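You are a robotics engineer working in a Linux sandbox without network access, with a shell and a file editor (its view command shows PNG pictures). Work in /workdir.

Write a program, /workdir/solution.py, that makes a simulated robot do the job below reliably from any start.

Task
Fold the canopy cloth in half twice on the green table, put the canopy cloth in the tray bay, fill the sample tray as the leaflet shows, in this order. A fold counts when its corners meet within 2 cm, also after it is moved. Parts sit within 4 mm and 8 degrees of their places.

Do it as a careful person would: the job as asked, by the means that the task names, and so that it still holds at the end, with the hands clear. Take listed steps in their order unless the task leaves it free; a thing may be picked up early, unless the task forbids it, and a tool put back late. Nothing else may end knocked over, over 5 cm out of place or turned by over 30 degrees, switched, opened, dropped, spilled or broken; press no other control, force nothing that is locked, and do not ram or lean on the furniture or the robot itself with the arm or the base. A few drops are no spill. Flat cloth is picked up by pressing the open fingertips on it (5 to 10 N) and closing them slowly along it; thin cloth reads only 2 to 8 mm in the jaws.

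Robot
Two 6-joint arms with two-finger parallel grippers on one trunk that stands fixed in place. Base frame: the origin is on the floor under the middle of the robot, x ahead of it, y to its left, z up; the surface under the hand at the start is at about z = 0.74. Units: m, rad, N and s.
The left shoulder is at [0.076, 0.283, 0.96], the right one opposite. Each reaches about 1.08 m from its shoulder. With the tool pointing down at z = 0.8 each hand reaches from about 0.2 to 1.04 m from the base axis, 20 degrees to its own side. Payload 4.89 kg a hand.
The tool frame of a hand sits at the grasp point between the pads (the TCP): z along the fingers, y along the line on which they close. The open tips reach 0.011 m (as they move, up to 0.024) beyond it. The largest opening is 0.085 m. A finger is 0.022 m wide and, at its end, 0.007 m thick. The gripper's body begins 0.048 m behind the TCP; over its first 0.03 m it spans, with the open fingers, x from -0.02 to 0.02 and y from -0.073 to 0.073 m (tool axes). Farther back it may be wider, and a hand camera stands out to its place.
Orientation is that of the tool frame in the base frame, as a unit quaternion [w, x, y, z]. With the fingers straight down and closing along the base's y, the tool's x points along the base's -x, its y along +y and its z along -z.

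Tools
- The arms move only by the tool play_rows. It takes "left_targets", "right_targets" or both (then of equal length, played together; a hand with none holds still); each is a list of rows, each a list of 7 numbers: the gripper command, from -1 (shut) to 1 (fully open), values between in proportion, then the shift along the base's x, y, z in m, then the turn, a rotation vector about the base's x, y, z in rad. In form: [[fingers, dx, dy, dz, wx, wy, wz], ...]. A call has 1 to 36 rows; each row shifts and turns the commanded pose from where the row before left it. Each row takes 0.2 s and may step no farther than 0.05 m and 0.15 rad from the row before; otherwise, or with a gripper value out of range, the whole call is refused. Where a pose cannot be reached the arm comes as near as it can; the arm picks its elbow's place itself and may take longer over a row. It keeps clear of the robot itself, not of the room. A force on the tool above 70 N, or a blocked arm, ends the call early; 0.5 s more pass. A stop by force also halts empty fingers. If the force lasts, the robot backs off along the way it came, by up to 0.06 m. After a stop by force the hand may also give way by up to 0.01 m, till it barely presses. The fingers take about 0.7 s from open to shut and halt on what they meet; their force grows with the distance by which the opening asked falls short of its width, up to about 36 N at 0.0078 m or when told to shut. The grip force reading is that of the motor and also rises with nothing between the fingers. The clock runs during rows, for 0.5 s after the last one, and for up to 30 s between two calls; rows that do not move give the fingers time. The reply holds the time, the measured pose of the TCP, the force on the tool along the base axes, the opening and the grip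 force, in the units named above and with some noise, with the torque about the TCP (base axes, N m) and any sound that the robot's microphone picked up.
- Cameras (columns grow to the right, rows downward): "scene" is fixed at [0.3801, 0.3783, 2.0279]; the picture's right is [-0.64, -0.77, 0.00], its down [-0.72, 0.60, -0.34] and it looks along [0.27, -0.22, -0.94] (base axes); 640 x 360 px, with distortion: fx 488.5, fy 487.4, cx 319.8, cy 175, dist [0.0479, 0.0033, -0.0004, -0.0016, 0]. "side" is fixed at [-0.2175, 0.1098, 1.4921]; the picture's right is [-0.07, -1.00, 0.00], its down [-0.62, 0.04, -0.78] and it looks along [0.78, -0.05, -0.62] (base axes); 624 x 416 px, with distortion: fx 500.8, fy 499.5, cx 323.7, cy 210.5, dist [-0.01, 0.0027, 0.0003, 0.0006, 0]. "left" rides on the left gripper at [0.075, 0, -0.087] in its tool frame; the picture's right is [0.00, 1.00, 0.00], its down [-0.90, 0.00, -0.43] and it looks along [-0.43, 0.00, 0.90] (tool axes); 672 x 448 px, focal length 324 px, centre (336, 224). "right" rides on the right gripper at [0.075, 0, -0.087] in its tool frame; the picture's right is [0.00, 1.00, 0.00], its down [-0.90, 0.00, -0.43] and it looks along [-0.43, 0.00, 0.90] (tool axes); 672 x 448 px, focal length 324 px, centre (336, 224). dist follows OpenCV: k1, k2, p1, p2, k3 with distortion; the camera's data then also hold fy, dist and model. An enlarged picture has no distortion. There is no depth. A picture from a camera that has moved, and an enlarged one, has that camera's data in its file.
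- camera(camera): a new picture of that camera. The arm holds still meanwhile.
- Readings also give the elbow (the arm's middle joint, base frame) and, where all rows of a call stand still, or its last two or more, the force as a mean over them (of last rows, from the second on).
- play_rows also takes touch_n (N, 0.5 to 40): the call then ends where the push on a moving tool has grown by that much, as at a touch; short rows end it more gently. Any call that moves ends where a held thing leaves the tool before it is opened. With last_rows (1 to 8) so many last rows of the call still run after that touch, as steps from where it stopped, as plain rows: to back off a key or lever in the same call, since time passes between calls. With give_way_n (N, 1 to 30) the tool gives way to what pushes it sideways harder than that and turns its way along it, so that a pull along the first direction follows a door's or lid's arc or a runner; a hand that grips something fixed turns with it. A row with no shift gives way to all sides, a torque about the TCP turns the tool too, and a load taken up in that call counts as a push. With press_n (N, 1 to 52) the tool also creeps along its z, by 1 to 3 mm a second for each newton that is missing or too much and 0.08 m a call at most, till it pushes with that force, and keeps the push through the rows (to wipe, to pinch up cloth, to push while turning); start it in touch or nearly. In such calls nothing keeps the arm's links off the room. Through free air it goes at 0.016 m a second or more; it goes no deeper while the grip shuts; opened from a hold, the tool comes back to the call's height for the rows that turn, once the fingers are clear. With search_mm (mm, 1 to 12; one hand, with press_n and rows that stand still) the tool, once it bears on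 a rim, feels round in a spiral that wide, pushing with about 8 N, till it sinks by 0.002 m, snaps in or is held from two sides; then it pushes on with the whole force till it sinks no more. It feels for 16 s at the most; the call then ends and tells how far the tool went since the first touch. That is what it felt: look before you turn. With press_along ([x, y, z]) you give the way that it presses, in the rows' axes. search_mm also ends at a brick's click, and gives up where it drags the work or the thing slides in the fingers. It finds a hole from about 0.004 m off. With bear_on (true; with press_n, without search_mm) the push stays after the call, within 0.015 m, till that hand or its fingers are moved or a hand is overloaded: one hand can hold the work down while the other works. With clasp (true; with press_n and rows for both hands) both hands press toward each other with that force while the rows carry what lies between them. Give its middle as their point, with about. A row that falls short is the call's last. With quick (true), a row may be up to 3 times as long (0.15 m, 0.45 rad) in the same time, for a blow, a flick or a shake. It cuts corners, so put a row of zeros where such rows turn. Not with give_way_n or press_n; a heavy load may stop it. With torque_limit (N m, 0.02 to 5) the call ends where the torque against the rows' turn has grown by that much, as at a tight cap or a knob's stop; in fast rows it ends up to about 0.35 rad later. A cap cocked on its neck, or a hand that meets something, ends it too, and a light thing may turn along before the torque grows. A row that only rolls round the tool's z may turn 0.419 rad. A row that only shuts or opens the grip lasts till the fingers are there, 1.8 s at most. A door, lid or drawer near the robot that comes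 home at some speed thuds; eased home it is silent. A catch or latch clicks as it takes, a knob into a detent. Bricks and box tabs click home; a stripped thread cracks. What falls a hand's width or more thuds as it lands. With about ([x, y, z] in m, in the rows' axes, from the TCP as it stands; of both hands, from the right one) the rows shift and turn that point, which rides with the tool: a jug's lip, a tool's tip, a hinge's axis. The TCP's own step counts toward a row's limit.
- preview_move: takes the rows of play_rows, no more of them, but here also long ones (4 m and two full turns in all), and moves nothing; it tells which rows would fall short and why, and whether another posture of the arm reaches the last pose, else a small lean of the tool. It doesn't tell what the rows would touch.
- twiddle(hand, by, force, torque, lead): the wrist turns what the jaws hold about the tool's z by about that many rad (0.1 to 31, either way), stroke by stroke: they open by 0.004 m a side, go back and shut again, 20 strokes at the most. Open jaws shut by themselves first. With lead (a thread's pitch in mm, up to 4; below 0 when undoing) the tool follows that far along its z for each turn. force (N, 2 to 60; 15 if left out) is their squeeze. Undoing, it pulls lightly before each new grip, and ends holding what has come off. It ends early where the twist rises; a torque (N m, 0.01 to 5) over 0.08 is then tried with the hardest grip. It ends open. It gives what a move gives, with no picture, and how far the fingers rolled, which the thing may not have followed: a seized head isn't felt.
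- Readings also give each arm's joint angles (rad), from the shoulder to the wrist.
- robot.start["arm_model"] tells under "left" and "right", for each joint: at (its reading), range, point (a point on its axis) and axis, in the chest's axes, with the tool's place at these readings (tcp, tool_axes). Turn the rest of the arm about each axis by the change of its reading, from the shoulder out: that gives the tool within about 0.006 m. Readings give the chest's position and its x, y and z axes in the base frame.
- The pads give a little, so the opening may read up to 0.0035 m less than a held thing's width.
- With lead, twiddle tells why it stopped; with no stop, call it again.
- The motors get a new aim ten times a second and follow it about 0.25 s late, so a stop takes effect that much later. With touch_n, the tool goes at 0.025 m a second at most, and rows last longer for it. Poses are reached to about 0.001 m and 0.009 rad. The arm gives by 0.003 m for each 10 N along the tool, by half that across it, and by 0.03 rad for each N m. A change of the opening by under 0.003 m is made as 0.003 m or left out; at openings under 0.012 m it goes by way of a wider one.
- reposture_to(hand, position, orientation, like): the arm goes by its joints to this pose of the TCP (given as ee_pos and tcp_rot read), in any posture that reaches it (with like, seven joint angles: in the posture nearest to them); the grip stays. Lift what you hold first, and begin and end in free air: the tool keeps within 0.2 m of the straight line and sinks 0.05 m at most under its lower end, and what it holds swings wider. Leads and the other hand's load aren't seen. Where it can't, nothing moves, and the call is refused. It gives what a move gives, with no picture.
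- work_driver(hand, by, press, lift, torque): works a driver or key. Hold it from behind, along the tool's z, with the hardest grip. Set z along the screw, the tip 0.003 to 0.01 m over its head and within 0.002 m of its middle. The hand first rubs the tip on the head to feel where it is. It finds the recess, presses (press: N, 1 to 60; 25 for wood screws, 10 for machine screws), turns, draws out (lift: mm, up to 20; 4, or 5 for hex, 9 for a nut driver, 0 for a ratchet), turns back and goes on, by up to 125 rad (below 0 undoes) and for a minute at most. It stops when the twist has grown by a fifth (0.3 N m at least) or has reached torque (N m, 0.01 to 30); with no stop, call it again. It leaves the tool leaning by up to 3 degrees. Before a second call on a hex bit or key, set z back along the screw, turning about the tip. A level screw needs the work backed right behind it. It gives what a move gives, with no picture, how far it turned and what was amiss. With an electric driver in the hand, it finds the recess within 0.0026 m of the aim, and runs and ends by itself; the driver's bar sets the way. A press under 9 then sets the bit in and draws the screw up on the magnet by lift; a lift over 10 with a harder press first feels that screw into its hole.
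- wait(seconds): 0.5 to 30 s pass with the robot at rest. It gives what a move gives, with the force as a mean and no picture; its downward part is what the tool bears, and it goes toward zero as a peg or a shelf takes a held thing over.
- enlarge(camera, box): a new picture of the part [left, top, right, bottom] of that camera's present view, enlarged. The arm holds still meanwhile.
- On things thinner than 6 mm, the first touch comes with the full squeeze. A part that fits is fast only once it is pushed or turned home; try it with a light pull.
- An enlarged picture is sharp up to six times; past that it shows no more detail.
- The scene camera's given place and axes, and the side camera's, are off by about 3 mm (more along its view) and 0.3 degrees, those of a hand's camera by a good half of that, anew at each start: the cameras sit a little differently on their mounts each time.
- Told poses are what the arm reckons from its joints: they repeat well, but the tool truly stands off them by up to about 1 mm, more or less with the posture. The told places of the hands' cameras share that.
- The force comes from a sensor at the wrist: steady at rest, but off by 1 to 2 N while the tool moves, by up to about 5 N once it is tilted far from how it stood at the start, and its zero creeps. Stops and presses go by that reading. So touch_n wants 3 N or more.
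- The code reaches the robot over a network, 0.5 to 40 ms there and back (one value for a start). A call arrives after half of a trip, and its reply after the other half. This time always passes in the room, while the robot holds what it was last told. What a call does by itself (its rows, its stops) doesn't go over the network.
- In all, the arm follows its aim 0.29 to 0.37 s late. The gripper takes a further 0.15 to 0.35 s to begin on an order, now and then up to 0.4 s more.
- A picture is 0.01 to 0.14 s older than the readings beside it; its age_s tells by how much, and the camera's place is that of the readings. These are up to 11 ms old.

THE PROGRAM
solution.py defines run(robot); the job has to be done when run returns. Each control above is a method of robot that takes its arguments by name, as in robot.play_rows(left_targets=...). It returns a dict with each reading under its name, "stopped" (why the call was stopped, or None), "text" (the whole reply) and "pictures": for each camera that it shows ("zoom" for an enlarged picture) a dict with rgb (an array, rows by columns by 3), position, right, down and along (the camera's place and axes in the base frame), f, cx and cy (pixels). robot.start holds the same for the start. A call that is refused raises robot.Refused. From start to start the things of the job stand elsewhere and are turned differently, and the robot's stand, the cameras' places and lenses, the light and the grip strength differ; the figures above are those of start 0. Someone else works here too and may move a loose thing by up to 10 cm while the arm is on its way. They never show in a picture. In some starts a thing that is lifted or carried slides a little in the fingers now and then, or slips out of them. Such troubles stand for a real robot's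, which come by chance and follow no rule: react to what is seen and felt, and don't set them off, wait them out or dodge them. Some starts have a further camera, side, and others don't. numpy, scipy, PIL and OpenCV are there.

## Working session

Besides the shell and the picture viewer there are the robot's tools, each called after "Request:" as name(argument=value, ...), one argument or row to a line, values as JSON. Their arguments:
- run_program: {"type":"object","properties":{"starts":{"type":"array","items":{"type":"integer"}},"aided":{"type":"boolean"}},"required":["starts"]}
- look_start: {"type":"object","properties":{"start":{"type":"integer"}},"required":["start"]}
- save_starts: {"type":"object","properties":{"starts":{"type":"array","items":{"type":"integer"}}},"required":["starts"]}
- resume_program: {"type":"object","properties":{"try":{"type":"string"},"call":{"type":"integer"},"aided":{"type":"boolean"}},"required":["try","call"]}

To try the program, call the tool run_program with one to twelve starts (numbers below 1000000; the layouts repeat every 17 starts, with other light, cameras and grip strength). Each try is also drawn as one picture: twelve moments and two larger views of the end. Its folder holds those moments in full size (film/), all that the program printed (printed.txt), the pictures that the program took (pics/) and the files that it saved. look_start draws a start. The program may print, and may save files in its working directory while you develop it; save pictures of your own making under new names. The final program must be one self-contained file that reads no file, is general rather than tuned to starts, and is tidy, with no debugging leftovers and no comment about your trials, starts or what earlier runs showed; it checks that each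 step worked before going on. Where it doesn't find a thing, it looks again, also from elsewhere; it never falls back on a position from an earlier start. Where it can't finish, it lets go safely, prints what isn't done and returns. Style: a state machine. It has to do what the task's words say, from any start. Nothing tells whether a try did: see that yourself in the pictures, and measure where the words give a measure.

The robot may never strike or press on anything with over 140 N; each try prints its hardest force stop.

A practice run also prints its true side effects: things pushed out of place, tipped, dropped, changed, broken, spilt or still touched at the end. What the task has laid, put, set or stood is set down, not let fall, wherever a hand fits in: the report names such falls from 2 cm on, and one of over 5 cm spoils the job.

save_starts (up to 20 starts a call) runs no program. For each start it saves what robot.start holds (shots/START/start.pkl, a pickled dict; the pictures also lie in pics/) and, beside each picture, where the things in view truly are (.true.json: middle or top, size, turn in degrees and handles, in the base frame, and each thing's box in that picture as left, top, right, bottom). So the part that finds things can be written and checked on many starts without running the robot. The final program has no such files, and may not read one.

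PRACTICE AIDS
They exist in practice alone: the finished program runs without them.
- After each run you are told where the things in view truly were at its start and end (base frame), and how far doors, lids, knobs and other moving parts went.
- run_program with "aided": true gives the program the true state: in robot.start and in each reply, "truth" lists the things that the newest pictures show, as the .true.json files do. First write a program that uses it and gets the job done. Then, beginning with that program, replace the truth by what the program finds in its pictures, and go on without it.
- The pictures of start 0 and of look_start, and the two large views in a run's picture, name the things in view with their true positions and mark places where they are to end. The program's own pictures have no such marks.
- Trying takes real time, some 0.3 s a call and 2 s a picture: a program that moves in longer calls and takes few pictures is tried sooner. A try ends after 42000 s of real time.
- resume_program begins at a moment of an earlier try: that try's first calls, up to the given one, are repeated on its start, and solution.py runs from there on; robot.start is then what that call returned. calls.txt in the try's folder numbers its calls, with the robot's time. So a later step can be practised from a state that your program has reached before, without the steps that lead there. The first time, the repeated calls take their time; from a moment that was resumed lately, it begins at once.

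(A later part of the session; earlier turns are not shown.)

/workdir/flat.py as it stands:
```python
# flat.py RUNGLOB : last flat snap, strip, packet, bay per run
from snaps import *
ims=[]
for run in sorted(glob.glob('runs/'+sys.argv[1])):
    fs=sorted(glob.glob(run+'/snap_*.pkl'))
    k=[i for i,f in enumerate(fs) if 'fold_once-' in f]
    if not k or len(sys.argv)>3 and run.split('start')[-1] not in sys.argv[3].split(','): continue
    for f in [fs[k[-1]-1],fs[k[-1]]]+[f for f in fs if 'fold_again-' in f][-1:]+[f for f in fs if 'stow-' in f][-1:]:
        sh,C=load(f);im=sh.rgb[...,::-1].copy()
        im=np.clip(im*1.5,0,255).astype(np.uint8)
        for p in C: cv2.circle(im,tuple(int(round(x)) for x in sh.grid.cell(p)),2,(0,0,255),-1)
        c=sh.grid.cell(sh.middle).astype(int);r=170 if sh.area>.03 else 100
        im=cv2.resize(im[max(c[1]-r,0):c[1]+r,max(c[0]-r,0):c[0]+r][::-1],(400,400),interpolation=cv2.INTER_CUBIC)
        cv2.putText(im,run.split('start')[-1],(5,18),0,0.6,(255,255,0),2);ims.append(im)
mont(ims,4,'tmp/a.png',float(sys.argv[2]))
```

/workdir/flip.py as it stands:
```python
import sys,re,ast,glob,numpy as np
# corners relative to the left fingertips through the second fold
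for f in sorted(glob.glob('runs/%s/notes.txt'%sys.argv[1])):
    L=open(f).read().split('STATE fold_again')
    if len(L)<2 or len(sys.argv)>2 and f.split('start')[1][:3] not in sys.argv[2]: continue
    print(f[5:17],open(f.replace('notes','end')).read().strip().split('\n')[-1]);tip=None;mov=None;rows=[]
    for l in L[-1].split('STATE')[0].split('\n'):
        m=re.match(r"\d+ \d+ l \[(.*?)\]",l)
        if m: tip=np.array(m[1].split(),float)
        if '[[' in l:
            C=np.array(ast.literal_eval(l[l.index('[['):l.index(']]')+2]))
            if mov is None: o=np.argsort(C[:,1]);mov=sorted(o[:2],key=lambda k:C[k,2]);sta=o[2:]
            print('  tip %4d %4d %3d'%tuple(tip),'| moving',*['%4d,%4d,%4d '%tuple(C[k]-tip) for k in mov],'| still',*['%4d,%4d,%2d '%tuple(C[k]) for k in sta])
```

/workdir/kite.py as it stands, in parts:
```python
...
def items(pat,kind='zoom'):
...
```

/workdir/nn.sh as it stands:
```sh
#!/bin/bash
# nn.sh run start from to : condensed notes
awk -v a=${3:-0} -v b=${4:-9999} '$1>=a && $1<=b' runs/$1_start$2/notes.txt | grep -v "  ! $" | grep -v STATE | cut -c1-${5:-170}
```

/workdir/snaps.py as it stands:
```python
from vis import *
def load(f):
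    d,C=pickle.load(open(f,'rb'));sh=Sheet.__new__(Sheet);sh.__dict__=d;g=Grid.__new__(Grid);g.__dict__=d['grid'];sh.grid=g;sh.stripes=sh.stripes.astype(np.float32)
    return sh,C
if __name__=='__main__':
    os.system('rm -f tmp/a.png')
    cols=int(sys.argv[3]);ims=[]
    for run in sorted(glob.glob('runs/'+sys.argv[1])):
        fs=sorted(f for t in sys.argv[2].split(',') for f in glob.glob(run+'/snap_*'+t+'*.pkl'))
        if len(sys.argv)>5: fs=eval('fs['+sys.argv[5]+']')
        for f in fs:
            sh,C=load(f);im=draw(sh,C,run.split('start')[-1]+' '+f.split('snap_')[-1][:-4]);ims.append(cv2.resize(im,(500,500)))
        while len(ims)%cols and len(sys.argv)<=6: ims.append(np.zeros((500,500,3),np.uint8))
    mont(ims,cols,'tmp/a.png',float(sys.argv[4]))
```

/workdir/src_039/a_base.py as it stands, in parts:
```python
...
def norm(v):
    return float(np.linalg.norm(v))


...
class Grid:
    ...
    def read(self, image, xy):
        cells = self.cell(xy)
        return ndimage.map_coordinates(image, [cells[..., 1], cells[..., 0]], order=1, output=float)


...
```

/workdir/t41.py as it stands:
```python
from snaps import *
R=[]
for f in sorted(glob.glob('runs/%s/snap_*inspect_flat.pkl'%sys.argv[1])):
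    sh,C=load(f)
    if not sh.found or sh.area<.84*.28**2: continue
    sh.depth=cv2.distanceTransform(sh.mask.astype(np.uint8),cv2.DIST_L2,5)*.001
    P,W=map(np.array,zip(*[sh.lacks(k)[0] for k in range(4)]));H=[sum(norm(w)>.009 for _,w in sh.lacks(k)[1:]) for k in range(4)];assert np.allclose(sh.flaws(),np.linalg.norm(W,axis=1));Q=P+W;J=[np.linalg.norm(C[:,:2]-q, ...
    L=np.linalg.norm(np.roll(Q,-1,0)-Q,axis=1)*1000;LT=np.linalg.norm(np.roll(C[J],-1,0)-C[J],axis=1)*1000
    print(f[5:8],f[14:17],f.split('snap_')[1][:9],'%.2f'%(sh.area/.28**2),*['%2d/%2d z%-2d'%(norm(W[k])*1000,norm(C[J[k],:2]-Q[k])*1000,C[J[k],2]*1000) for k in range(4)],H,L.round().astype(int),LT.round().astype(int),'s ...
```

```bash
cd /workdir; python flat.py '039*' 1 408,409,410,412; cp tmp/a.png tmp/a1.png; python flat.py '039*' 1 413,414,423,424; cp tmp/a.png tmp/a2.png; python t41.py '039*' 2>&1 | cut -c1-170 | tail -n +151
```

```text
039 423 091_smoot 0.96  2/ 1 z1   4/ 2 z1   8/ 8 z6   3/ 2 z1  [0, 0, 0, 0] [279 276 270 284] [278 270 261 286] shear18
039 423 098_smoot 0.96  1/ 0 z1   4/ 3 z1   7/ 6 z3   3/ 3 z1  [0, 0, 0, 0] [279 276 271 284] [278 273 263 286] shear19
039 423 104_smoot 0.96  2/ 0 z1   4/ 3 z1   7/ 6 z4   3/ 2 z1  [0, 0, 0, 0] [278 277 272 284] [277 274 263 286] shear20
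039 424 103_sprea 0.99 10/ 8 z1   5/ 5 z11  6/ 3 z1   3/ 1 z1  [0, 0, 0, 0] [282 277 282 280] [272 269 281 277] shear13
039 424 108_smoot 0.98 11/10 z1   5/ 5 z11  6/ 3 z1   4/ 1 z1  [0, 0, 0, 0] [279 277 283 281] [277 269 281 272] shear12
039 424 113_smoot 0.98 11/11 z1   5/ 5 z11  5/ 1 z1   3/ 2 z1  [0, 0, 0, 0] [279 276 282 281] [277 269 281 272] shear12
039 424 119_smoot 0.95 11/10 z2   5/ 5 z10  5/ 0 z1   4/ 3 z1  [0, 0, 0, 0] [279 275 280 275] [273 270 279 268] shear22
039 424 125_centr 0.97 11/10 z2   5/ 5 z10  4/ 0 z1   4/ 2 z1  [0, 0, 0, 0] [278 280 283 275] [273 275 281 266] shear16
039 424 132_smoot 0.97  9/ 8 z1   5/ 5 z10  4/ 0 z1   4/ 2 z1  [0, 0, 0, 0] [278 279 283 277] [276 273 281 270] shear17
039 424 138_smoot 0.92 22/24 z-10  5/ 6 z10  4/ 1 z1   4/ 1 z1  [1, 0, 0, 0] [271 279 284 271] [244 273 282 264] shear32
039 424 144_centr 0.95 15/18 z5   5/ 5 z10  4/ 1 z1   3/ 1 z1  [0, 0, 0, 0] [275 281 284 273] [254 275 282 270] shear21
039 424 162_turn_ 0.92 12/13 z4   6/ 6 z10  6/ 1 z1   4/ 1 z1  [0, 0, 0, 0] [280 269 280 257] [265 263 277 253] shear14
039 424 167_smoot 0.92 12/13 z4   5/ 5 z10  6/ 1 z1   5/ 2 z1  [0, 0, 0, 0] [280 269 280 256] [265 263 277 253] shear14
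039 424 173_smoot 0.92 12/12 z4   5/ 5 z10  4/ 0 z1   4/ 1 z1  [0, 0, 0, 0] [280 269 282 257] [265 263 281 253] shear14
039 424 212_sprea 0.97  2/ 1 z3   1/ 0 z1  15/ 9 z1   9/ 9 z11 [0, 0, 1, 0] [283 281 279 278] [284 271 270 269] shear-14
039 424 217_smoot 0.98  1/ 0 z3   1/ 0 z1  11/ 8 z1  10/11 z11 [0, 0, 0, 0] [283 279 279 279] [284 271 271 269] shear-17
039 424 222_smoot 0.98  2/ 1 z3   1/ 0 z1  11/ 8 z1  11/11 z8  [0, 0, 0, 0] [283 279 277 279] [284 271 272 267] shear-15
039 424 228_smoot 0.98  1/ 0 z3   1/ 0 z1   6/ 2 z1  11/10 z8  [0, 0, 0, 0] [283 281 277 278] [284 280 271 267] shear-14
039 424 230_smoot 0.98  2/ 1 z3   1/ 0 z1   5/ 2 z1  11/10 z8  [0, 0, 0, 0] [283 281 276 278] [284 280 271 267] shear-14
039 424 237_smoot 0.99  2/ 1 z3   1/ 0 z1   6/ 2 z1   9/ 9 z8  [0, 0, 0, 0] [284 281 277 281] [283 279 271 271] shear-15
039 424 244_smoot 1.00  1/ 1 z3   1/ 1 z1   4/ 3 z1  10/ 9 z8  [0, 0, 0, 0] [283 283 277 282] [283 284 270 271] shear-14
039 424 246_smoot 1.00  2/ 0 z3   1/ 0 z1   4/ 2 z1  11/11 z8  [0, 0, 0, 0] [284 283 277 282] [283 284 270 271] shear-14
039 424 285_sprea 0.98 12/11 z1   1/ 2 z6  10/ 5 z1   2/ 3 z1  [0, 0, 0, 0] [281 278 282 281] [274 271 282 274] shear8
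039 424 290_smoot 0.99 11/11 z1   2/ 1 z6  10/ 6 z1   2/ 2 z1  [0, 0, 0, 0] [280 278 283 282] [276 271 282 272] shear6
039 424 295_smoot 0.98 12/12 z1   2/ 1 z6   5/ 1 z2   2/ 1 z1  [0, 0, 0, 0] [280 275 280 282] [276 272 279 272] shear4
039 424 301_smoot 0.99  9/ 8 z1   1/ 1 z5   4/ 2 z2   2/ 0 z1  [0, 0, 0, 0] [282 278 281 282] [279 277 279 275] shear9
039 424 308_smoot 0.99  9/ 9 z1   2/ 1 z5   4/ 2 z2   2/ 2 z1  [0, 0, 0, 0] [281 278 280 283] [278 277 279 275] shear9
039 424 314_smoot 0.99 10/ 9 z1   2/ 2 z5   4/ 2 z2   2/ 1 z1  [0, 0, 0, 0] [282 278 281 282] [279 276 280 274] shear10
```

View /workdir/tmp/a1.png

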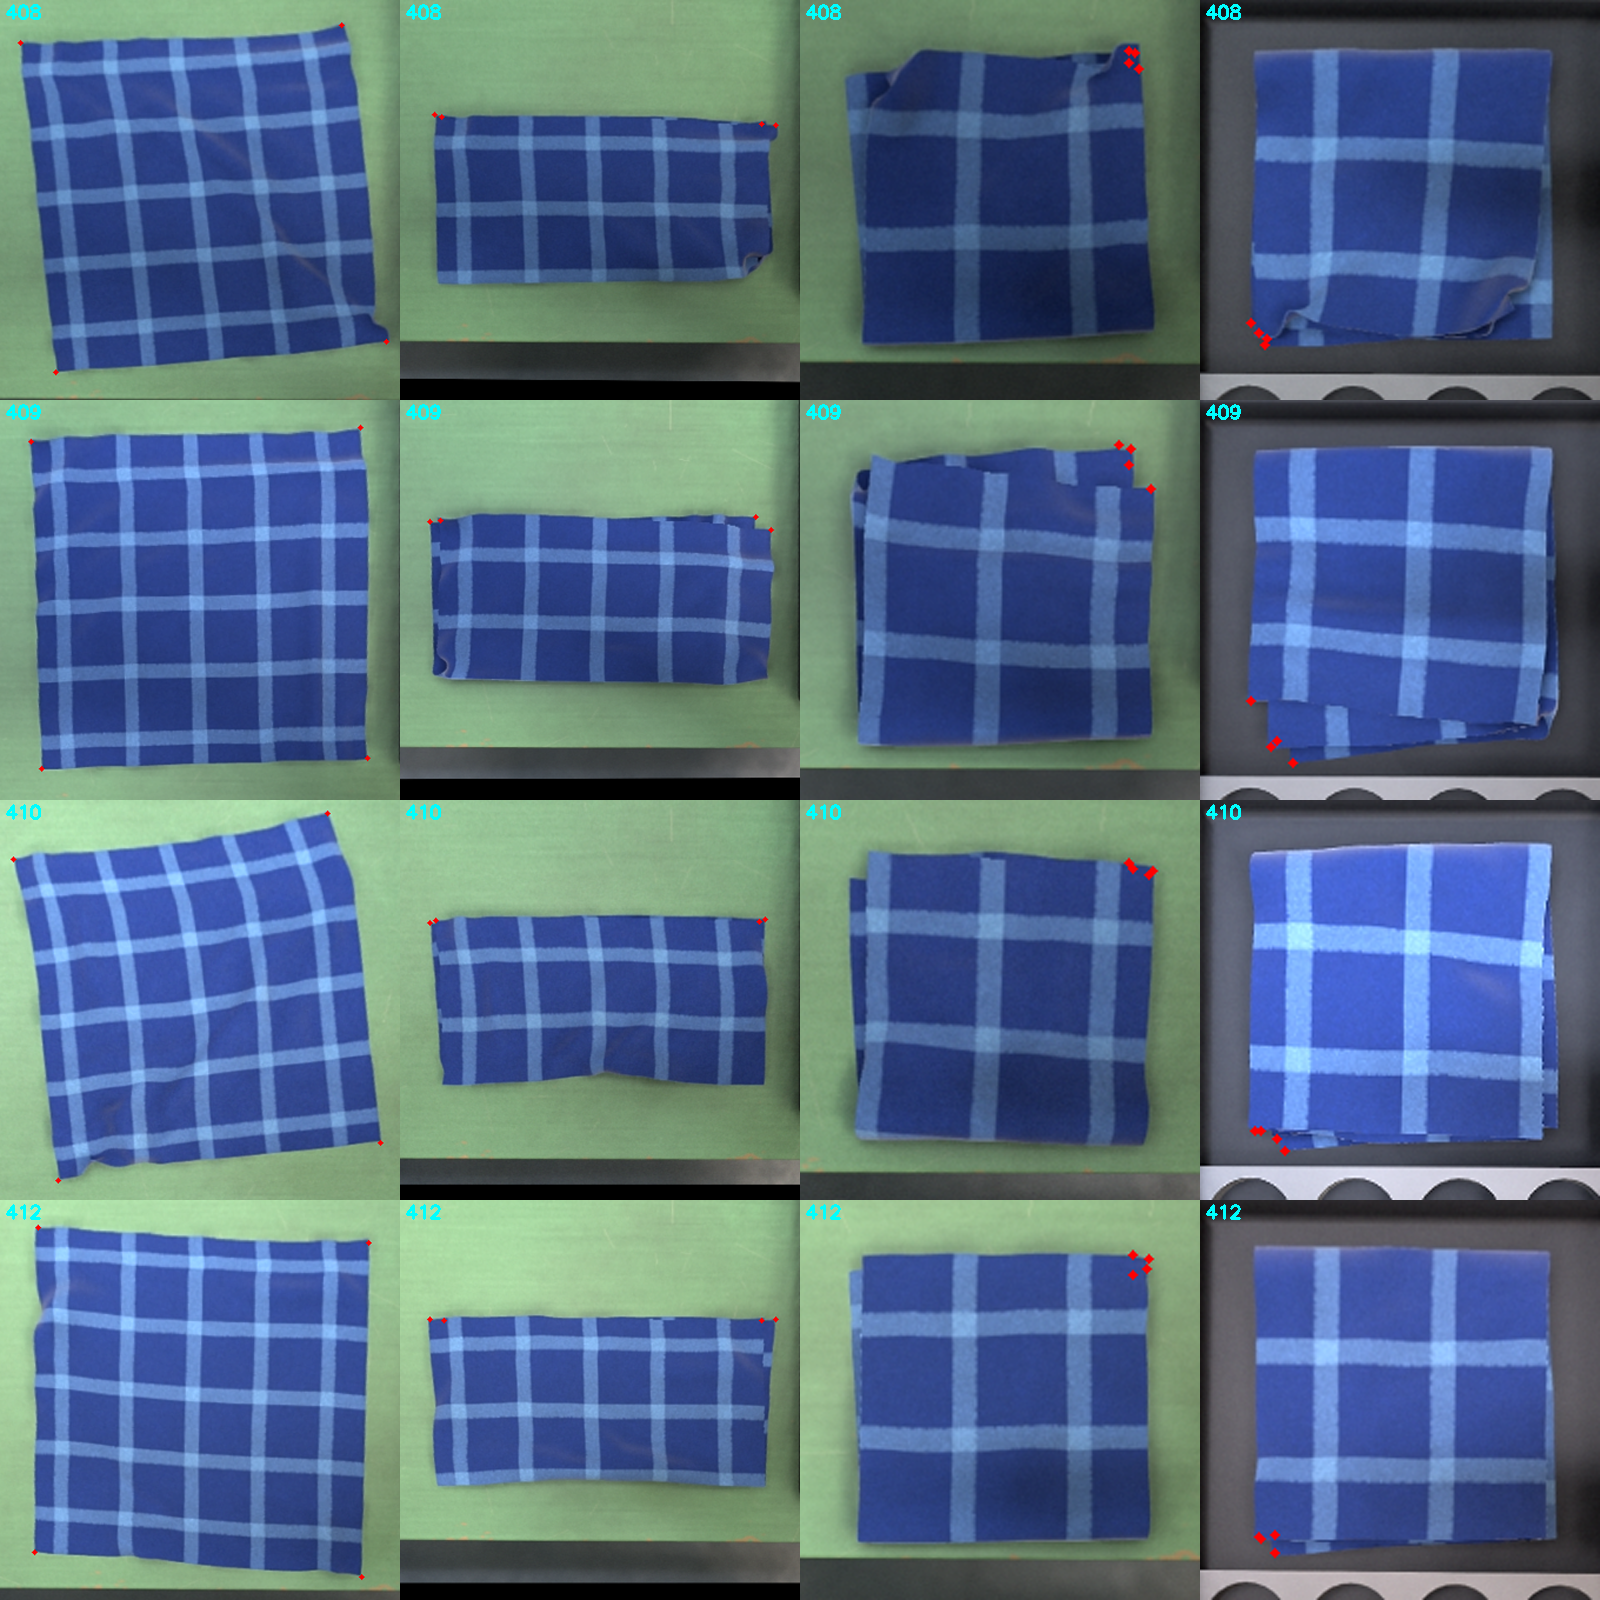

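View /workdir/tmp/a2.png

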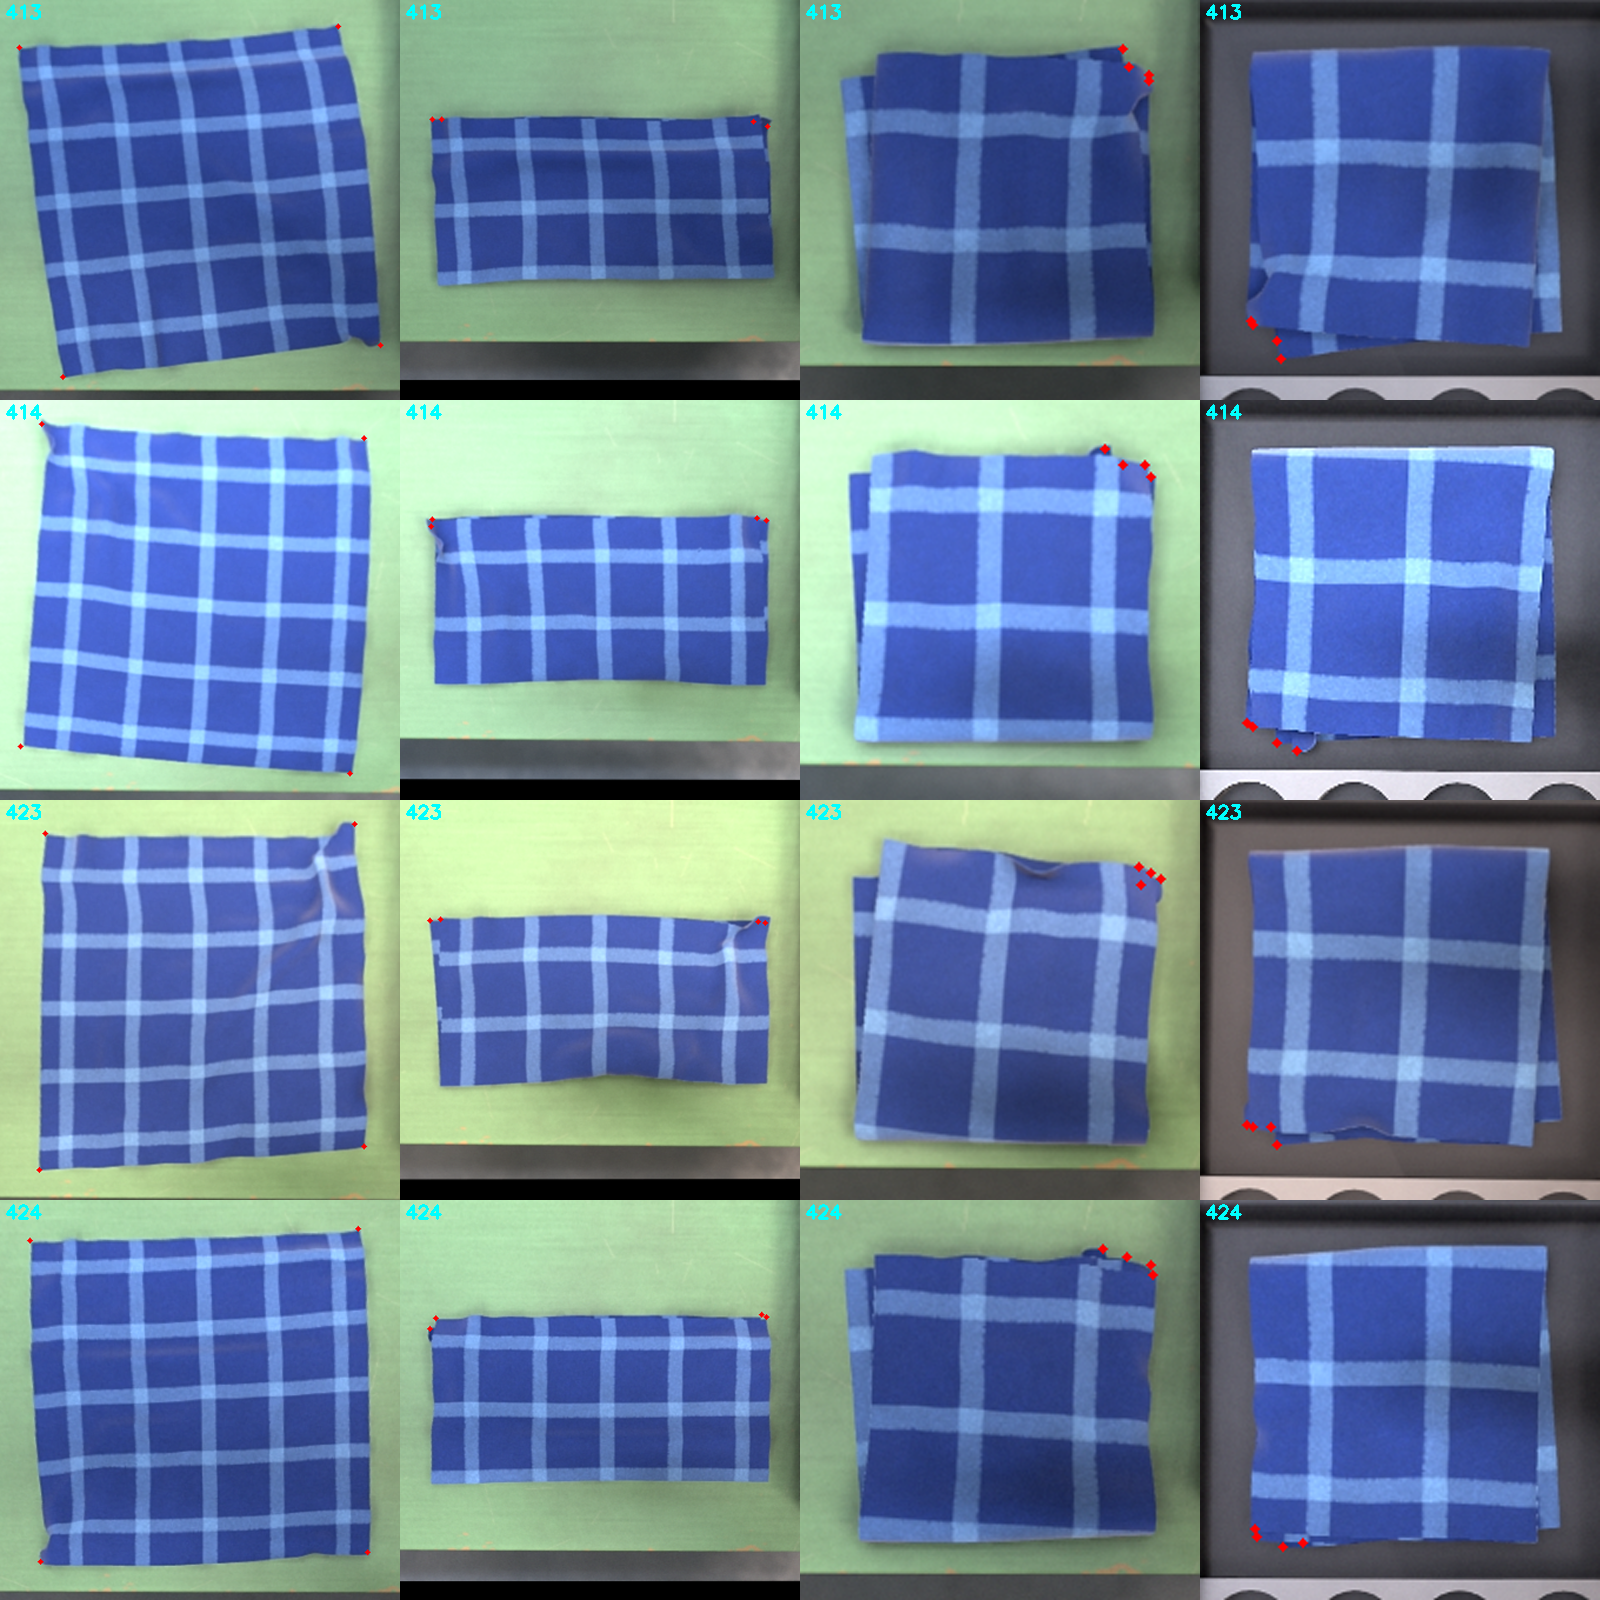

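```bash
cd /workdir; python flip.py '039*'
```

```text
039_start408 END [-1. -0.  0.] [  81. -183.    0.] 0.03
  tip   15 -337   1 | moving   57, -25,  -6    61, -13,   7  | still   80, -75, 2    81, -70, 3 
  tip   20 -446  28 | moving   57, -25,   3    61, -10,   3  | still   81,-191, 3    81,-186, 3 
  tip   20 -325 119 | moving   59, -12,  24    62,  -1,  10  | still   81,-191, 2    81,-186, 3 
  tip   34 -234  55 | moving   60,  -2,  26    62,  10,   4  | still   81,-191, 2    81,-186, 3 
  tip   21 -207  11 | moving   61,  17,  17    59,  14,  -6  | still   81,-191, 2    81,-186, 4 
  tip   21 -213  17 | moving   62,  25,   5    60,  20, -13  | still   80,-191, 2    81,-186, 4 
  tip   19 -182 117 | moving   65,  -5,-100    65, -12,-115  | still   81,-191, 1    81,-186, 2 
039_start409 END [-2.  5.  0.] [  81. -183.    0.] 0.06
  tip   16 -342   1 | moving   68,  -5,  -4    58, -20,  -3  | still   78, -77,10    76, -68, 2 
  tip   21 -452  27 | moving   58, -16, -24    54, -22,  -3  | still   80,-194,10    78,-183, 2 
  tip   21 -330 122 | moving   63, -22,   0    56, -10,  16  | still   80,-194,10    78,-183, 2 
  tip   34 -234  55 | moving   68,  -8,   5    58,   5,  16  | still   80,-194,10    78,-183, 2 
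  tip   20 -207  11 | moving   68,   6,   4    58,  22,   9  | still   80,-193,10    76,-182, 2 
  tip   20 -213  17 | moving   71,   9,  -7    60,  27,  -4  | still   81,-193, 7    77,-183, 2 
  tip   19 -183 117 | moving   73, -22,-108    63,  -2,-109  | still   82,-192, 5    77,-183, 1 
039_start410 END [ 9. -0.  0.] [  14. -197.    0.] -0.0
  tip  -56 -347   2 | moving   67, -16,  -5    65, -11,  -2  | still    6, -85, 3     4, -80, 1 
  tip  -56 -456  27 | moving   55, -25, -17    54, -19, -15  | still   14,-203, 3    12,-198, 1 
  tip  -57 -336 120 | moving   57, -30,  13    61, -15,   6  | still   14,-203, 3    12,-198, 1 
  tip  -35 -243  55 | moving   66,  -3,  16    64,  -4,   9  | still   14,-203, 3    12,-198, 1 
  tip  -47 -216  11 | moving   65,  14,   9    65,  12,   6  | still   12,-199, 2    10,-195, 1 
  tip  -47 -222  16 | moving   66,  21,   0    65,  19,  -2  | still   12,-199, 2    10,-196, 1 
  tip  -46 -192 116 | moving   68,  -8,-110    65, -10,-111  | still   12,-199, 2    11,-195, 1 
039_start412 END [ 2. -3.  0.] [  55. -181.    0.] 0.02
  tip   -4 -332   2 | moving   67, -21,  -1    68, -10,   9  | still   54, -70, 2    54, -59, 4 
  tip  -10 -443  27 | moving   66, -24,   0    67,  -9,   3  | still   54,-191, 2    55,-183, 4 
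  tip  -10 -321 121 | moving   68,  -7,  21    68,   4,   7  | still   54,-191, 2    55,-183, 4 
  tip    6 -230  55 | moving   68,   4,  18    66,   9,   3  | still   54,-191, 2    55,-183, 4 
  tip   -7 -203  11 | moving   66,  18,  10    65,  14,  -3  | still   54,-191, 2    54,-181, 4 
  tip   -7 -209  16 | moving   67,  25,  -4    65,  21, -11  | still   54,-191, 2    54,-181, 4 
  tip   -8 -179 116 | moving   70,  -5,-112    69, -10,-115  | still   54,-191, 1    55,-182, 1 
039_start413 END [3. 1. 0.] [  83. -180.    0.] 0.04
  tip   11 -335   2 | moving   64, -15,  11    66,  -5,  13  | still   78, -74, 2    78, -65, 2 
  tip   20 -445  27 | moving   62, -11,   7    64,  -5,   2  | still   84,-190, 2    84,-182, 2 
  tip   20 -323 121 | moving   61,   2,  12    64,  11,   4  | still   84,-190, 2    84,-182, 2 
  tip   37 -230  55 | moving   60,  12,   4    63,  11,  -7  | still   84,-190, 2    84,-182, 2 
  tip   24 -204  11 | moving   61,  15,  -2    65,  11,  -6  | still   83,-189, 2    81,-179, 2 
  tip   24 -208  17 | moving   62,  16, -12    65,  13, -14  | still   84,-188, 2    81,-179, 2 
  tip   23 -179 117 | moving   65, -14,-115    67, -17,-116  | still   84,-188, 2    81,-179, 2 
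039_start414 END [ 7. -6.  0.] [ -35. -185.    0.] -0.03
  tip -109 -331   2 | moving   65, -18,   2    68, -10,   3  | still  -43, -67, 4   -48, -66,19 
  tip -104 -442  27 | moving   61, -24,  -5    64, -17,  -8  | still  -39,-187, 4   -44,-187,19 
  tip -104 -320 121 | moving   57, -23,  15    62, -21,   4  | still  -39,-187, 4   -44,-187,19 
  tip  -86 -230  55 | moving   62,   2,  14    67,  -3,   6  | still  -39,-187, 4   -44,-186,20 
  tip  -98 -202  11 | moving   64,  10,   9    68,   6,   7  | still  -40,-185, 5   -46,-189,20 
  tip  -98 -208  16 | moving   65,  18,   3    69,  13,   1  | still  -40,-185, 5   -45,-186,17 
  tip  -96 -178 117 | moving   65, -12,-102    68, -16,-104  | still  -40,-185, 5   -45,-181,13 
039_start417 END [9. 4. 0.] [  86. -174.    0.] -0.03
  tip   16 -332   1 | moving   62,  -9,  -8    68, -11,  -3  | still   76, -68, 2    75, -63, 1 
  tip   15 -441  27 | moving   55, -15, -17    58, -18, -15  | still   85,-182, 2    83,-175, 1 
  tip   15 -318 120 | moving   59, -16,   4    66,   2,   9  | still   85,-182, 2    83,-175, 1 
  tip   36 -221  55 | moving   62,   0,  -8    56,  17, -16  | still   85,-182, 2    83,-175, 1 
  tip   24 -193  11 | moving   64,  -1,   8    66,  10,  -6  | still   84,-178, 6    83,-174, 1 
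  tip   24 -198  17 | moving   65,   5,  -2    66,  14, -15  | still   84,-178, 4    83,-174, 1 
  tip   24 -168 117 | moving   66, -24,-102    67, -16,-115  | still   85,-179, 2    83,-174, 1 
039_start422 END [1. 0. 0.] [  83. -190.    0.] 0.02
  tip   21 -344   2 | moving   62, -11,  -1    68, -12,   1  | still   79, -75, 6    78, -73, 1 
  tip   20 -451  27 | moving   52, -19, -19    56, -21, -18  | still   81,-192, 6    81,-190, 1 
  tip   19 -333 119 | moving   58, -19,  11    63, -18,   9  | still   81,-192, 6    81,-190, 1 
  tip   35 -240  55 | moving   63,   5,   9    68,   7,   8  | still   81,-192, 6    81,-190, 1 
  tip   22 -213  11 | moving   62,  14,   2    68,  18,   0  | still   80,-191, 8    80,-189, 1 
  tip   22 -219  17 | moving   63,  20,  -7    68,  24, -10  | still   80,-191, 7    80,-189, 1 
  tip   22 -188 117 | moving   66, -12,-114    71,  -9,-116  | still   80,-189, 3    81,-189, 1 
039_start423 END [ 4. -4.  0.] [  85. -189.    0.] 0.02
  tip   15 -337  -1 | moving   50, -19,  -9    63, -22,   8  | still   81, -83, 4    79, -74, 3 
  tip   20 -442  29 | moving   40, -28, -20    64, -21,   3  | still   87,-197, 4    85,-188, 3 
  tip   20 -324 117 | moving   43, -29,  13    65,   5,  16  | still   87,-197, 4    85,-188, 3 
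  tip   39 -240  55 | moving   44, -20,  22    64,  12,   9  | still   87,-197, 4    85,-188, 3 
  tip   24 -213  11 | moving   47,   5,  27    62,  24,  -7  | still   87,-197, 3    86,-187, 3 
  tip   24 -218  17 | moving   55,  22,   5    63,  28, -13  | still   87,-197, 3    86,-187, 3 
  tip   24 -189 117 | moving   60,  -7,-110    68,  -3,-116  | still   87,-197, 2    86,-187, 2 
039_start424 END [4. 2. 0.] [  88. -186.    0.] 0.02
  tip   21 -343   2 | moving   66,  -9,  -4    64, -13,  -1  | still   83, -76, 1    73, -70, 7 
  tip   22 -452  28 | moving   57, -18, -21    57, -20, -14  | still   87,-192, 1    78,-187, 7 
  tip   23 -330 121 | moving   54, -26,   7    63,   0,  12  | still   87,-192, 1    78,-187, 7 
  tip   40 -236  55 | moving   63,  -6,  10    64,  12,   5  | still   87,-192, 1    78,-187, 7 
  tip   27 -208  12 | moving   63,   9,   9    66,  17,  -2  | still   81,-187,11    76,-187,12 
  tip   26 -213  17 | moving   67,  15,  -1    66,  22, -12  | still   82,-187, 7    75,-185, 8 
  tip   26 -184 117 | moving   68, -14,-107    68,  -8,-115  | still   82,-186, 4    75,-183, 7 
```

```bash
cd /workdir; ./nn.sh 039 409 264 330 230
```

```text
264 582 SNAP spread-inspect_flat [[87, -11, 1], [93, -292, 1], [-184, -301, 1], [-193, -23, 8]] top10 pairs[277, 278, 397] area1.00 sides [276. 278. 285. 281.] flaws [1. 3. 4. 1.]
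264 582 LAY left [0.   0.55]
264 582 LAY right [-0.197  0.583]
265 586 l [-172. -160.  141.] F[-1.  0.  1.] w36.4 r [  74. -154.  141.] F[0. 0. 0.] w36.4 []
266 586 CENTRE [-0.   1.1  0. ] lean [0. 0.] [[87, -11, 1], [93, -292, 1], [-184, -301, 1], [-193, -23, 8]] top10 pairs[277, 278, 397]
267 586 CENTRE [-0.1  3.5  0. ] lean [-0.12  -0.003] [[87, -11, 1], [93, -292, 1], [-184, -301, 1], [-193, -23, 8]] top10 pairs[277, 278, 397]
268 588 l [-172. -159.   14.] F[-1.  0.  0.] w36.4 r [  75. -150.   15.] F[1. 0. 1.] w36.4 []
269 589 l [-172. -158.    2.] F[-1.  0.  2.] w36.4 ['touch_n']
270 591 r [  75. -150.    2.] F[0. 0. 2.] w36.4 ['touch_n']
271 594 l [-173. -158.    2.] F[-0. -2.  7.] w1.9 ['press_n', 'press_along']
272 598 r [  75. -151.    3.] F[0. 0. 7.] w1.9 ['press_n', 'press_along']
273 599 l [-171. -158.   18.] F[-1. -0.  0.] w1.9 r [  75. -151.   18.] F[ 0. -0. -0.] w1.9 []
275 599 PINCHED [[97, -39, 1], [92, -278, 1], [-190, -280, 1], [-186, -34, 8]] top29 pairs[239, 246, 374]
276 603 l [-173.  -20.  150.] F[-1.  0. -0.] w1.9 r [ 74. -20. 151.] F[-0. -0.  1.] w1.9 []
277 607 l [-174. -270.    9.] F[-2.  1.  2.] w1.6 r [  72. -270.    8.] F[-1.  1.  3.] w1.9 []
278 609 l [-174. -270.   10.] F[-2.  1.  5.] w25.2 r [  72. -270.   11.] F[-2.  1.  5.] w25.6 []
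279 612 l [-172. -306.  139.] F[-2.  1.  1.] w24.8 r [  73. -306.  138.] F[-1.  0.  2.] w24.8 []
280 615 r [ 539. -143.  301.] F[ 0. -0.  0.] w24.8 []
281 620 l [ -51. -216.  343.] F[-1.  0.  0.] w85.2 []
282 620 SNAP fold_once-inspect_strip [[97, -152, 1], [84, -141, 1], [-193, -145, 2], [-184, -144, 10]] top13 pairs[12, 17, 290] area0.51 sides [283. 141. 290. 140.] flaws 
283 621 l [  14. -244.  246.] F[-1. -0. -0.] w85.2 []
285 625 l [ -48. -211.   30.] F[-0.  0. -0.] w75.1 []
286 627 l [ -47. -210.    1.] F[-0.  1.  1.] w75.6 ['touch_n']
287 633 l [  14. -216.    1.] F[-2.  1.  3.] w75.6 ['press_n', 'press_along']
288 634 l [  15. -217.  100.] F[-0.  0.  0.] w75.1 []
289 637 l [  14. -234.  399.] F[-1.  0. -0.] w85.2 []
290 637 SNAP bring_to_edge-inspect_edge [[72, -359, -3], [84, -345, -2], [76, -68, 2], [78, -77, 10]] top13 pairs[12, 18, 291] area0.51 sides [141. 289. 141. 278.] flaws 
290 637 FRONT -0.33834557783828023 0.28642094 0.02088353 0.0019506854005157948
291 641 l [  15. -372.  131.] F[-1.  1.  1.] w85.2 []
293 643 l [  16. -370.    1.] F[-4.  2.  2.] w85.2 []
294 645 l [  16. -331.    1.] F[-3.  2.  2.] w85.2 []
295 648 l [  15. -330.   38.] F[-2.  1.  2.] w85.2 []
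296 650 l [  16. -342.    1.] F[-3.  4. 12.] w1.9 []
297 650     [[74, -362, -2], [84, -347, -3], [76, -68, 2], [78, -77, 10]] top13 pairs[12, 18, 294]
298 653 l [  21. -452.   27.] F[-2.  1.  2.] w1.9 []
299 653     [[75, -474, 24], [79, -468, 3], [78, -183, 2], [80, -194, 10]] top41 pairs[13, 22, 291]
300 656 l [  21. -330.  122.] F[ 0.  0. -0.] w1.9 []
301 656     [[77, -340, 138], [84, -352, 122], [78, -183, 2], [80, -194, 10]] top142 pairs[13, 21, 207]
303 659 l [  34. -234.   55.] F[-0. -0. -1.] w1.9 []
304 659     [[92, -229, 71], [102, -242, 60], [78, -183, 2], [80, -194, 10]] top72 pairs[13, 20, 86]
305 662 l [  20. -207.   11.] F[1. 1. 1.] w1.9 []
306 662     [[78, -185, 20], [88, -201, 15], [76, -182, 2], [80, -193, 10]] top25 pairs[13, 13, 26]
307 664 l [  20. -213.   17.] F[ 0.  1. -0.] w16.1 []
308 664     [[80, -186, 13], [91, -204, 10], [77, -183, 2], [81, -193, 7]] top25 pairs[9, 12, 27]
309 666 l [  19. -183.  117.] F[ 1. -0. -1.] w16.1 []
310 666     [[82, -185, 8], [92, -205, 9], [77, -183, 1], [82, -192, 5]] top17 pairs[8, 9, 28]
311 670 l [  14. -248.  245.] F[-2. -0. -0.] w85.2 []
312 670 SNAP fold_again-inspect_packet [[82, -185, 8], [92, -205, 9], [77, -183, 1], [82, -192, 5]] top17 pairs[8, 9, 28] area0.27 sides [144. 146. 148. 142.] flaws 
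313 674 l [  28. -203.   22.] F[-1. -0. -0.] w0.0 []
314 676 l [  28. -198.    4.] F[-1.  1.  2.] w0.0 ['touch_n']
315 677 l [  56. -204.   21.] F[-0. -0. -0.] w0.0 []
316 679 l [  55. -197.    4.] F[-1.  0.  2.] w0.0 ['touch_n']
317 680 l [  74. -219.   21.] F[-0. -0.  0.] w0.0 []
318 682 l [  73. -213.    4.] F[-1.  1.  1.] w0.0 ['touch_n']
319 683 l [  85. -199.   21.] F[-1.  1. -1.] w0.0 []
320 685 l [  84. -192.    3.] F[-0.  1.  2.] w0.0 ['touch_n']
321 686 l [  84. -193.   72.] F[-1.  0. -0.] w0.0 []
322 689 l [  17. -244.  245.] F[-1.  0. -0.] w85.2 []
323 689 SNAP fold_again-inspect_packet [[82, -178, 4], [92, -198, 7], [76, -176, 1], [81, -186, 3]] top17 pairs[7, 8, 28] area0.27 sides [144. 144. 150. 143.] flaws 
324 690 l [  -0. -243.  246.] F[-1.  1. -0.] w85.2 []
326 693 l [  18. -252.   30.] F[-0. -0. -0.] w75.1 []
327 695 l [  18. -252.    2.] F[0. 1. 2.] w75.6 ['touch_n']
328 702 l [   1. -289.    2.] F[-0.  1.  4.] w75.6 ['press_n', 'press_along']
329 704 l [   0. -289.  100.] F[ 1.  1. -1.] w75.1 []
330 709 l [  -1. -277.  249.] F[-0.  1. -1.] w85.2 []
```

```bash
cd /workdir; cat > pk.py <<'EOF'
import sys,re,ast,glob,numpy as np
# packet corners (S2, M1, M2 relative to the bottom corner S1, axes as after fold 2) at each later look
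A={}
for f in sorted(glob.glob('runs/%s/notes.txt'%sys.argv[1])):
    T=open(f).read()
    if 'STATE fold_again' not in T or len(sys.argv)>2 and f.split('start')[1][:3] not in sys.argv[2]: continue
    g=lambda l:np.array(ast.literal_eval(l[l.index('[['):l.index(']]')+2]))
    pre=[l for l in T.rsplit('STATE fold_once',1)[0].split('\n') if 'SNAP' in l][-1];top=set(np.argsort(g(pre)[:,1])[2:])
    a,b=T.rsplit('STATE fold_again',1);C=g([l for l in a.split('\n') if 'SNAP' in l][-1]);o=np.argsort(C[:,1])
    S=sorted(o[2:],key=lambda k:k in top);M=sorted(o[:2],key=lambda k:k not in top);print(f[5:17]);sg=1
    for l in b.split('\n'):
        if 'SNAP' in l:
            tag=l.split()[3];C=g(l)[S+M].astype(float)
            if 'edge' in tag: sg=-1
            D=(C-C[0])*[sg,sg,1];A.setdefault(tag,[]).append(D)
            print('  ',tag[:22].ljust(22),*['%3d,%3d,%3d  '%tuple(d) for d in D[1:]],'max %d xy %d'%(np.linalg.norm(C[:,None]-C,axis=-1).max(),np.linalg.norm((C[:,None]-C)[...,:2],axis=-1).max()),l[l.index('sides'):l.index('flaws')])
for t,v in A.items(): print(t[:22].ljust(25),*['%5.1f,%5.1f,%5.1f '%tuple(d) for d in np.mean(v,0)[1:]],len(v))
EOF
python pk.py '039*'; python pk.py '037*' | tail -6
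```

```text
039_start408
   fold_again-inspect_pac   0,  5,  1     3, -3,  1     3,  4, 16   max 16 xy 8 sides [142. 139. 147. 146.] 
   fold_again-inspect_pac   0,  5,  1     5, -4,  0     2,  5, 11   max 14 xy 10 sides [142. 139. 148. 144.] 
   bring_to_edge-inspect_   0,  6, -1     5, -3,  0     3,  6, 13   max 15 xy 10 sides [147. 142. 142. 144.] 
   stow-inspect_bay         1,  3,  1     6, -8, -1     4, -3, 14   max 15 xy 12 sides [150. 143. 146. 146.] 
   stow-inspect_bay         1,  3,  1     8, -8,  0     4, -2, 11   max 13 xy 13 sides [151. 142. 144. 147.] 
039_start409
   fold_again-inspect_pac   5, -9,  4     5, -2,  7    15,-22,  8   max 27 xy 26 sides [144. 146. 148. 142.] 
   fold_again-inspect_pac   5,-10,  2     6, -2,  3    16,-22,  6   max 27 xy 27 sides [144. 144. 150. 143.] 
   bring_to_edge-inspect_   5, -8,  5     6, -1,  6    15,-21, 11   max 28 xy 25 sides [149. 144. 144. 146.] 
   stow-inspect_bay         8,-11,  3    11, -8,  5    21,-31,  5   max 37 xy 37 sides [155. 142. 148. 158.] 
   stow-inspect_bay         7,-11,  2    10, -8,  4    20,-31,  5   max 37 xy 36 sides [156. 142. 147. 159.] 
039_start410
   fold_again-inspect_pac   1, -4,  1     8, -7,  4    11, -5,  5   max 13 xy 12 sides [141. 141. 151. 142.] 
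   fold_again-inspect_pac   2, -3,  2    10, -6,  2    12, -4,  3   max 13 xy 12 sides [141. 141. 153. 142.] 
   bring_to_edge-inspect_   2, -1,  6     9, -4,  7    12, -1,  9   max 15 xy 12 sides [153. 145. 142. 142.] 
   stow-inspect_bay         4, -7,  1    12,-12,  4    15,-12,  6   max 20 xy 19 sides [154. 146. 148. 145.] 
   stow-inspect_bay         4, -6,  2    12,-10,  3    15,-10,  5   max 18 xy 18 sides [156. 146. 147. 145.] 
039_start412
   fold_again-inspect_pac   1,  9,  0     7,  2,  0     8,  7,  3   max 11 xy 10 sides [144. 141. 146. 145.] 
   fold_again-inspect_pac   1, 10,  0     7,  2,  0     8,  7,  1   max 10 xy 10 sides [143. 141. 148. 145.] 
   bring_to_edge-inspect_   0, 10, -3     7,  2,  0     8,  7,  1   max 11 xy 10 sides [147. 146. 142. 145.] 
   stow-inspect_bay         0, 10,  1     8,  1,  0     9,  1,  2   max 12 xy 12 sides [148. 143. 146. 152.] 
   stow-inspect_bay         0,  9,  1     7,  1,  0     8,  0,  2   max 12 xy 12 sides [149. 143. 145. 152.] 
039_start413
   fold_again-inspect_pac  -3,  9,  0     6, -8, -1     4, -5,  0   max 19 xy 19 sides [145. 144. 148. 145.] 
   fold_again-inspect_pac  -3, 10,  1    10, -7,  0    10, -4,  0   max 21 xy 21 sides [144. 142. 153. 146.] 
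   bring_to_edge-inspect_  -3,  9, -4    10, -6,  1     9, -4,  2   max 20 xy 19 sides [152. 146. 145. 146.] 
   stow-inspect_bay        -2,  9,  1    13,-10,  0    10, -9,  2   max 24 xy 24 sides [152. 146. 148. 149.] 
   stow-inspect_bay        -2, 10,  1    13, -9,  0    12, -7,  1   max 24 xy 24 sides [154. 147. 148. 149.] 
039_start414
   fold_again-inspect_pac  -5,  4,  8    12, -9,  8     9, -5, 10   max 21 xy 21 sides [143. 142. 151. 143.] 
   fold_again-inspect_pac  -9,  8,  5    14, -6,  0    11,  0,  1   max 27 xy 26 sides [142. 142. 152. 142.] 
   bring_to_edge-inspect_ -10,  9,  6    13, -6,  3     9, -1,  4   max 27 xy 27 sides [151. 146. 140. 143.] 
   stow-inspect_bay        -7,  4,  7    15,-11,  3    12, -9,  4   max 26 xy 26 sides [153. 144. 146. 141.] 
   stow-inspect_bay       -10,  4,  6    14,-10,  0    11, -8,  1   max 28 xy 27 sides [154. 144. 146. 142.] 
039_start417
   fold_again-inspect_pac   2, -5,  1     8,-10,  1     7,-18, 14   max 23 xy 19 sides [142. 140. 148. 143.] 
   fold_again-inspect_pac   2, -4,  1    11, -9,  0     9,-12,  9   max 17 xy 15 sides [141. 138. 151. 144.] 
   bring_to_edge-inspect_   2,  7, 12    12,  4, 17     9,  1, 27   max 28 xy 12 sides [151. 138. 141. 135.] 
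   stow-inspect_bay         1, -2,  0    11, -5,  2     9,-10, 11   max 17 xy 13 sides [153. 152. 144. 140.] 
   stow-inspect_bay         0, -1,  0    10, -2,  0     7, -5,  8   max 11 xy 10 sides [154. 151. 143. 143.] 
039_start422
   fold_again-inspect_pac  -1,  0,  2    12, -8,  0     7,-11,  2   max 15 xy 15 sides [142. 141. 151. 142.] 
   fold_again-inspect_pac   0,  0,  1    14, -6,  0     9,-10,  2   max 15 xy 15 sides [142. 141. 152. 143.] 
   bring_to_edge-inspect_   0,  8,  7    13,  2, 10     8,  0, 13   max 16 xy 14 sides [153. 144. 141. 141.] 
   stow-inspect_bay        -1,  1,  2    13, -8,  0     8,-12,  2   max 16 xy 16 sides [154. 146. 144. 143.] 
   stow-inspect_bay         1,  1,  2    14, -8,  0    10,-12,  2   max 16 xy 16 sides [155. 146. 144. 144.] 
039_start423
   fold_again-inspect_pac   1,-10,  0     6, -5, -1    -2, -9,  5   max 10 xy 10 sides [141. 140. 146. 144.] 
   fold_again-inspect_pac   2, -8,  0    11, -5, -1     7, -2,  1   max 12 xy 12 sides [141. 138. 153. 148.] 
   bring_to_edge-inspect_   2, -9,  1    12, -7, -1     7, -3,  1   max 13 xy 13 sides [154. 148. 141. 139.] 
   stow-inspect_bay         3,-10,  1    14, -9, -1    10,-11,  2   max 16 xy 16 sides [156. 148. 143. 143.] 
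   stow-inspect_bay         3, -9,  1    15,-10, -1    12, -9,  0   max 18 xy 18 sides [158. 149. 143. 142.] 
039_start424
   fold_again-inspect_pac   7, -3, -3    19, -9, -5    19,-15,  3   max 24 xy 24 sides [142. 140. 151. 144.] 
   fold_again-inspect_pac  11, -5, -2    24, -9, -2    25,-14,  4   max 28 xy 28 sides [142. 137. 155. 144.] 
   bring_to_edge-inspect_   9, -4, -1    21, -9,  1    23,-13,  7   max 27 xy 26 sides [154. 144. 142. 138.] 
   stow-inspect_bay         9,  5, -1    21,  2, -4    23, -4,  2   max 23 xy 23 sides [147. 148. 146. 140.] 
   stow-inspect_bay        10,  1, -1    23, -3, -1    25, -7,  4   max 26 xy 25 sides [153. 149. 145. 143.] 
fold_again-inspect_pac      0.9, -0.1,  1.2    9.9, -5.5,  0.8    9.5, -6.8,  5.2  20
bring_to_edge-inspect_      0.7,  2.7,  2.8   10.8, -2.8,  4.4   10.3, -2.9,  8.8  10
stow-inspect_bay            1.5,  0.1,  1.6   12.5, -6.8,  0.7   12.2, -9.6,  4.5  20
   fold_again-inspect_pac   1,  5,  3   -25,  7,  6   -16,  7,  1   max 26 xy 26 sides [140. 143. 140. 146.] 
   bring_to_edge-inspect_   0,  6,  3   -26, 10,  8   -16,  7,  2   max 28 xy 27 sides [142. 147. 142. 141.] 
   stow-inspect_bay         1,  3,  2   -21,  3,  8    -9, -1,  2   max 22 xy 22 sides [142. 147. 145. 145.] 
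fold_again-inspect_pac     -1.2,  4.8,  0.4   -9.2,  7.0,  1.6   -4.4,  5.3, 10.3  9
bring_to_edge-inspect_     -0.8,  5.9,  2.2   -8.9,  8.3,  2.9   -4.3,  6.7, 12.8  9
stow-inspect_bay           -0.6,  3.8,  1.1   -7.6,  3.2,  2.8   -2.0, -0.2, 11.6  9
```

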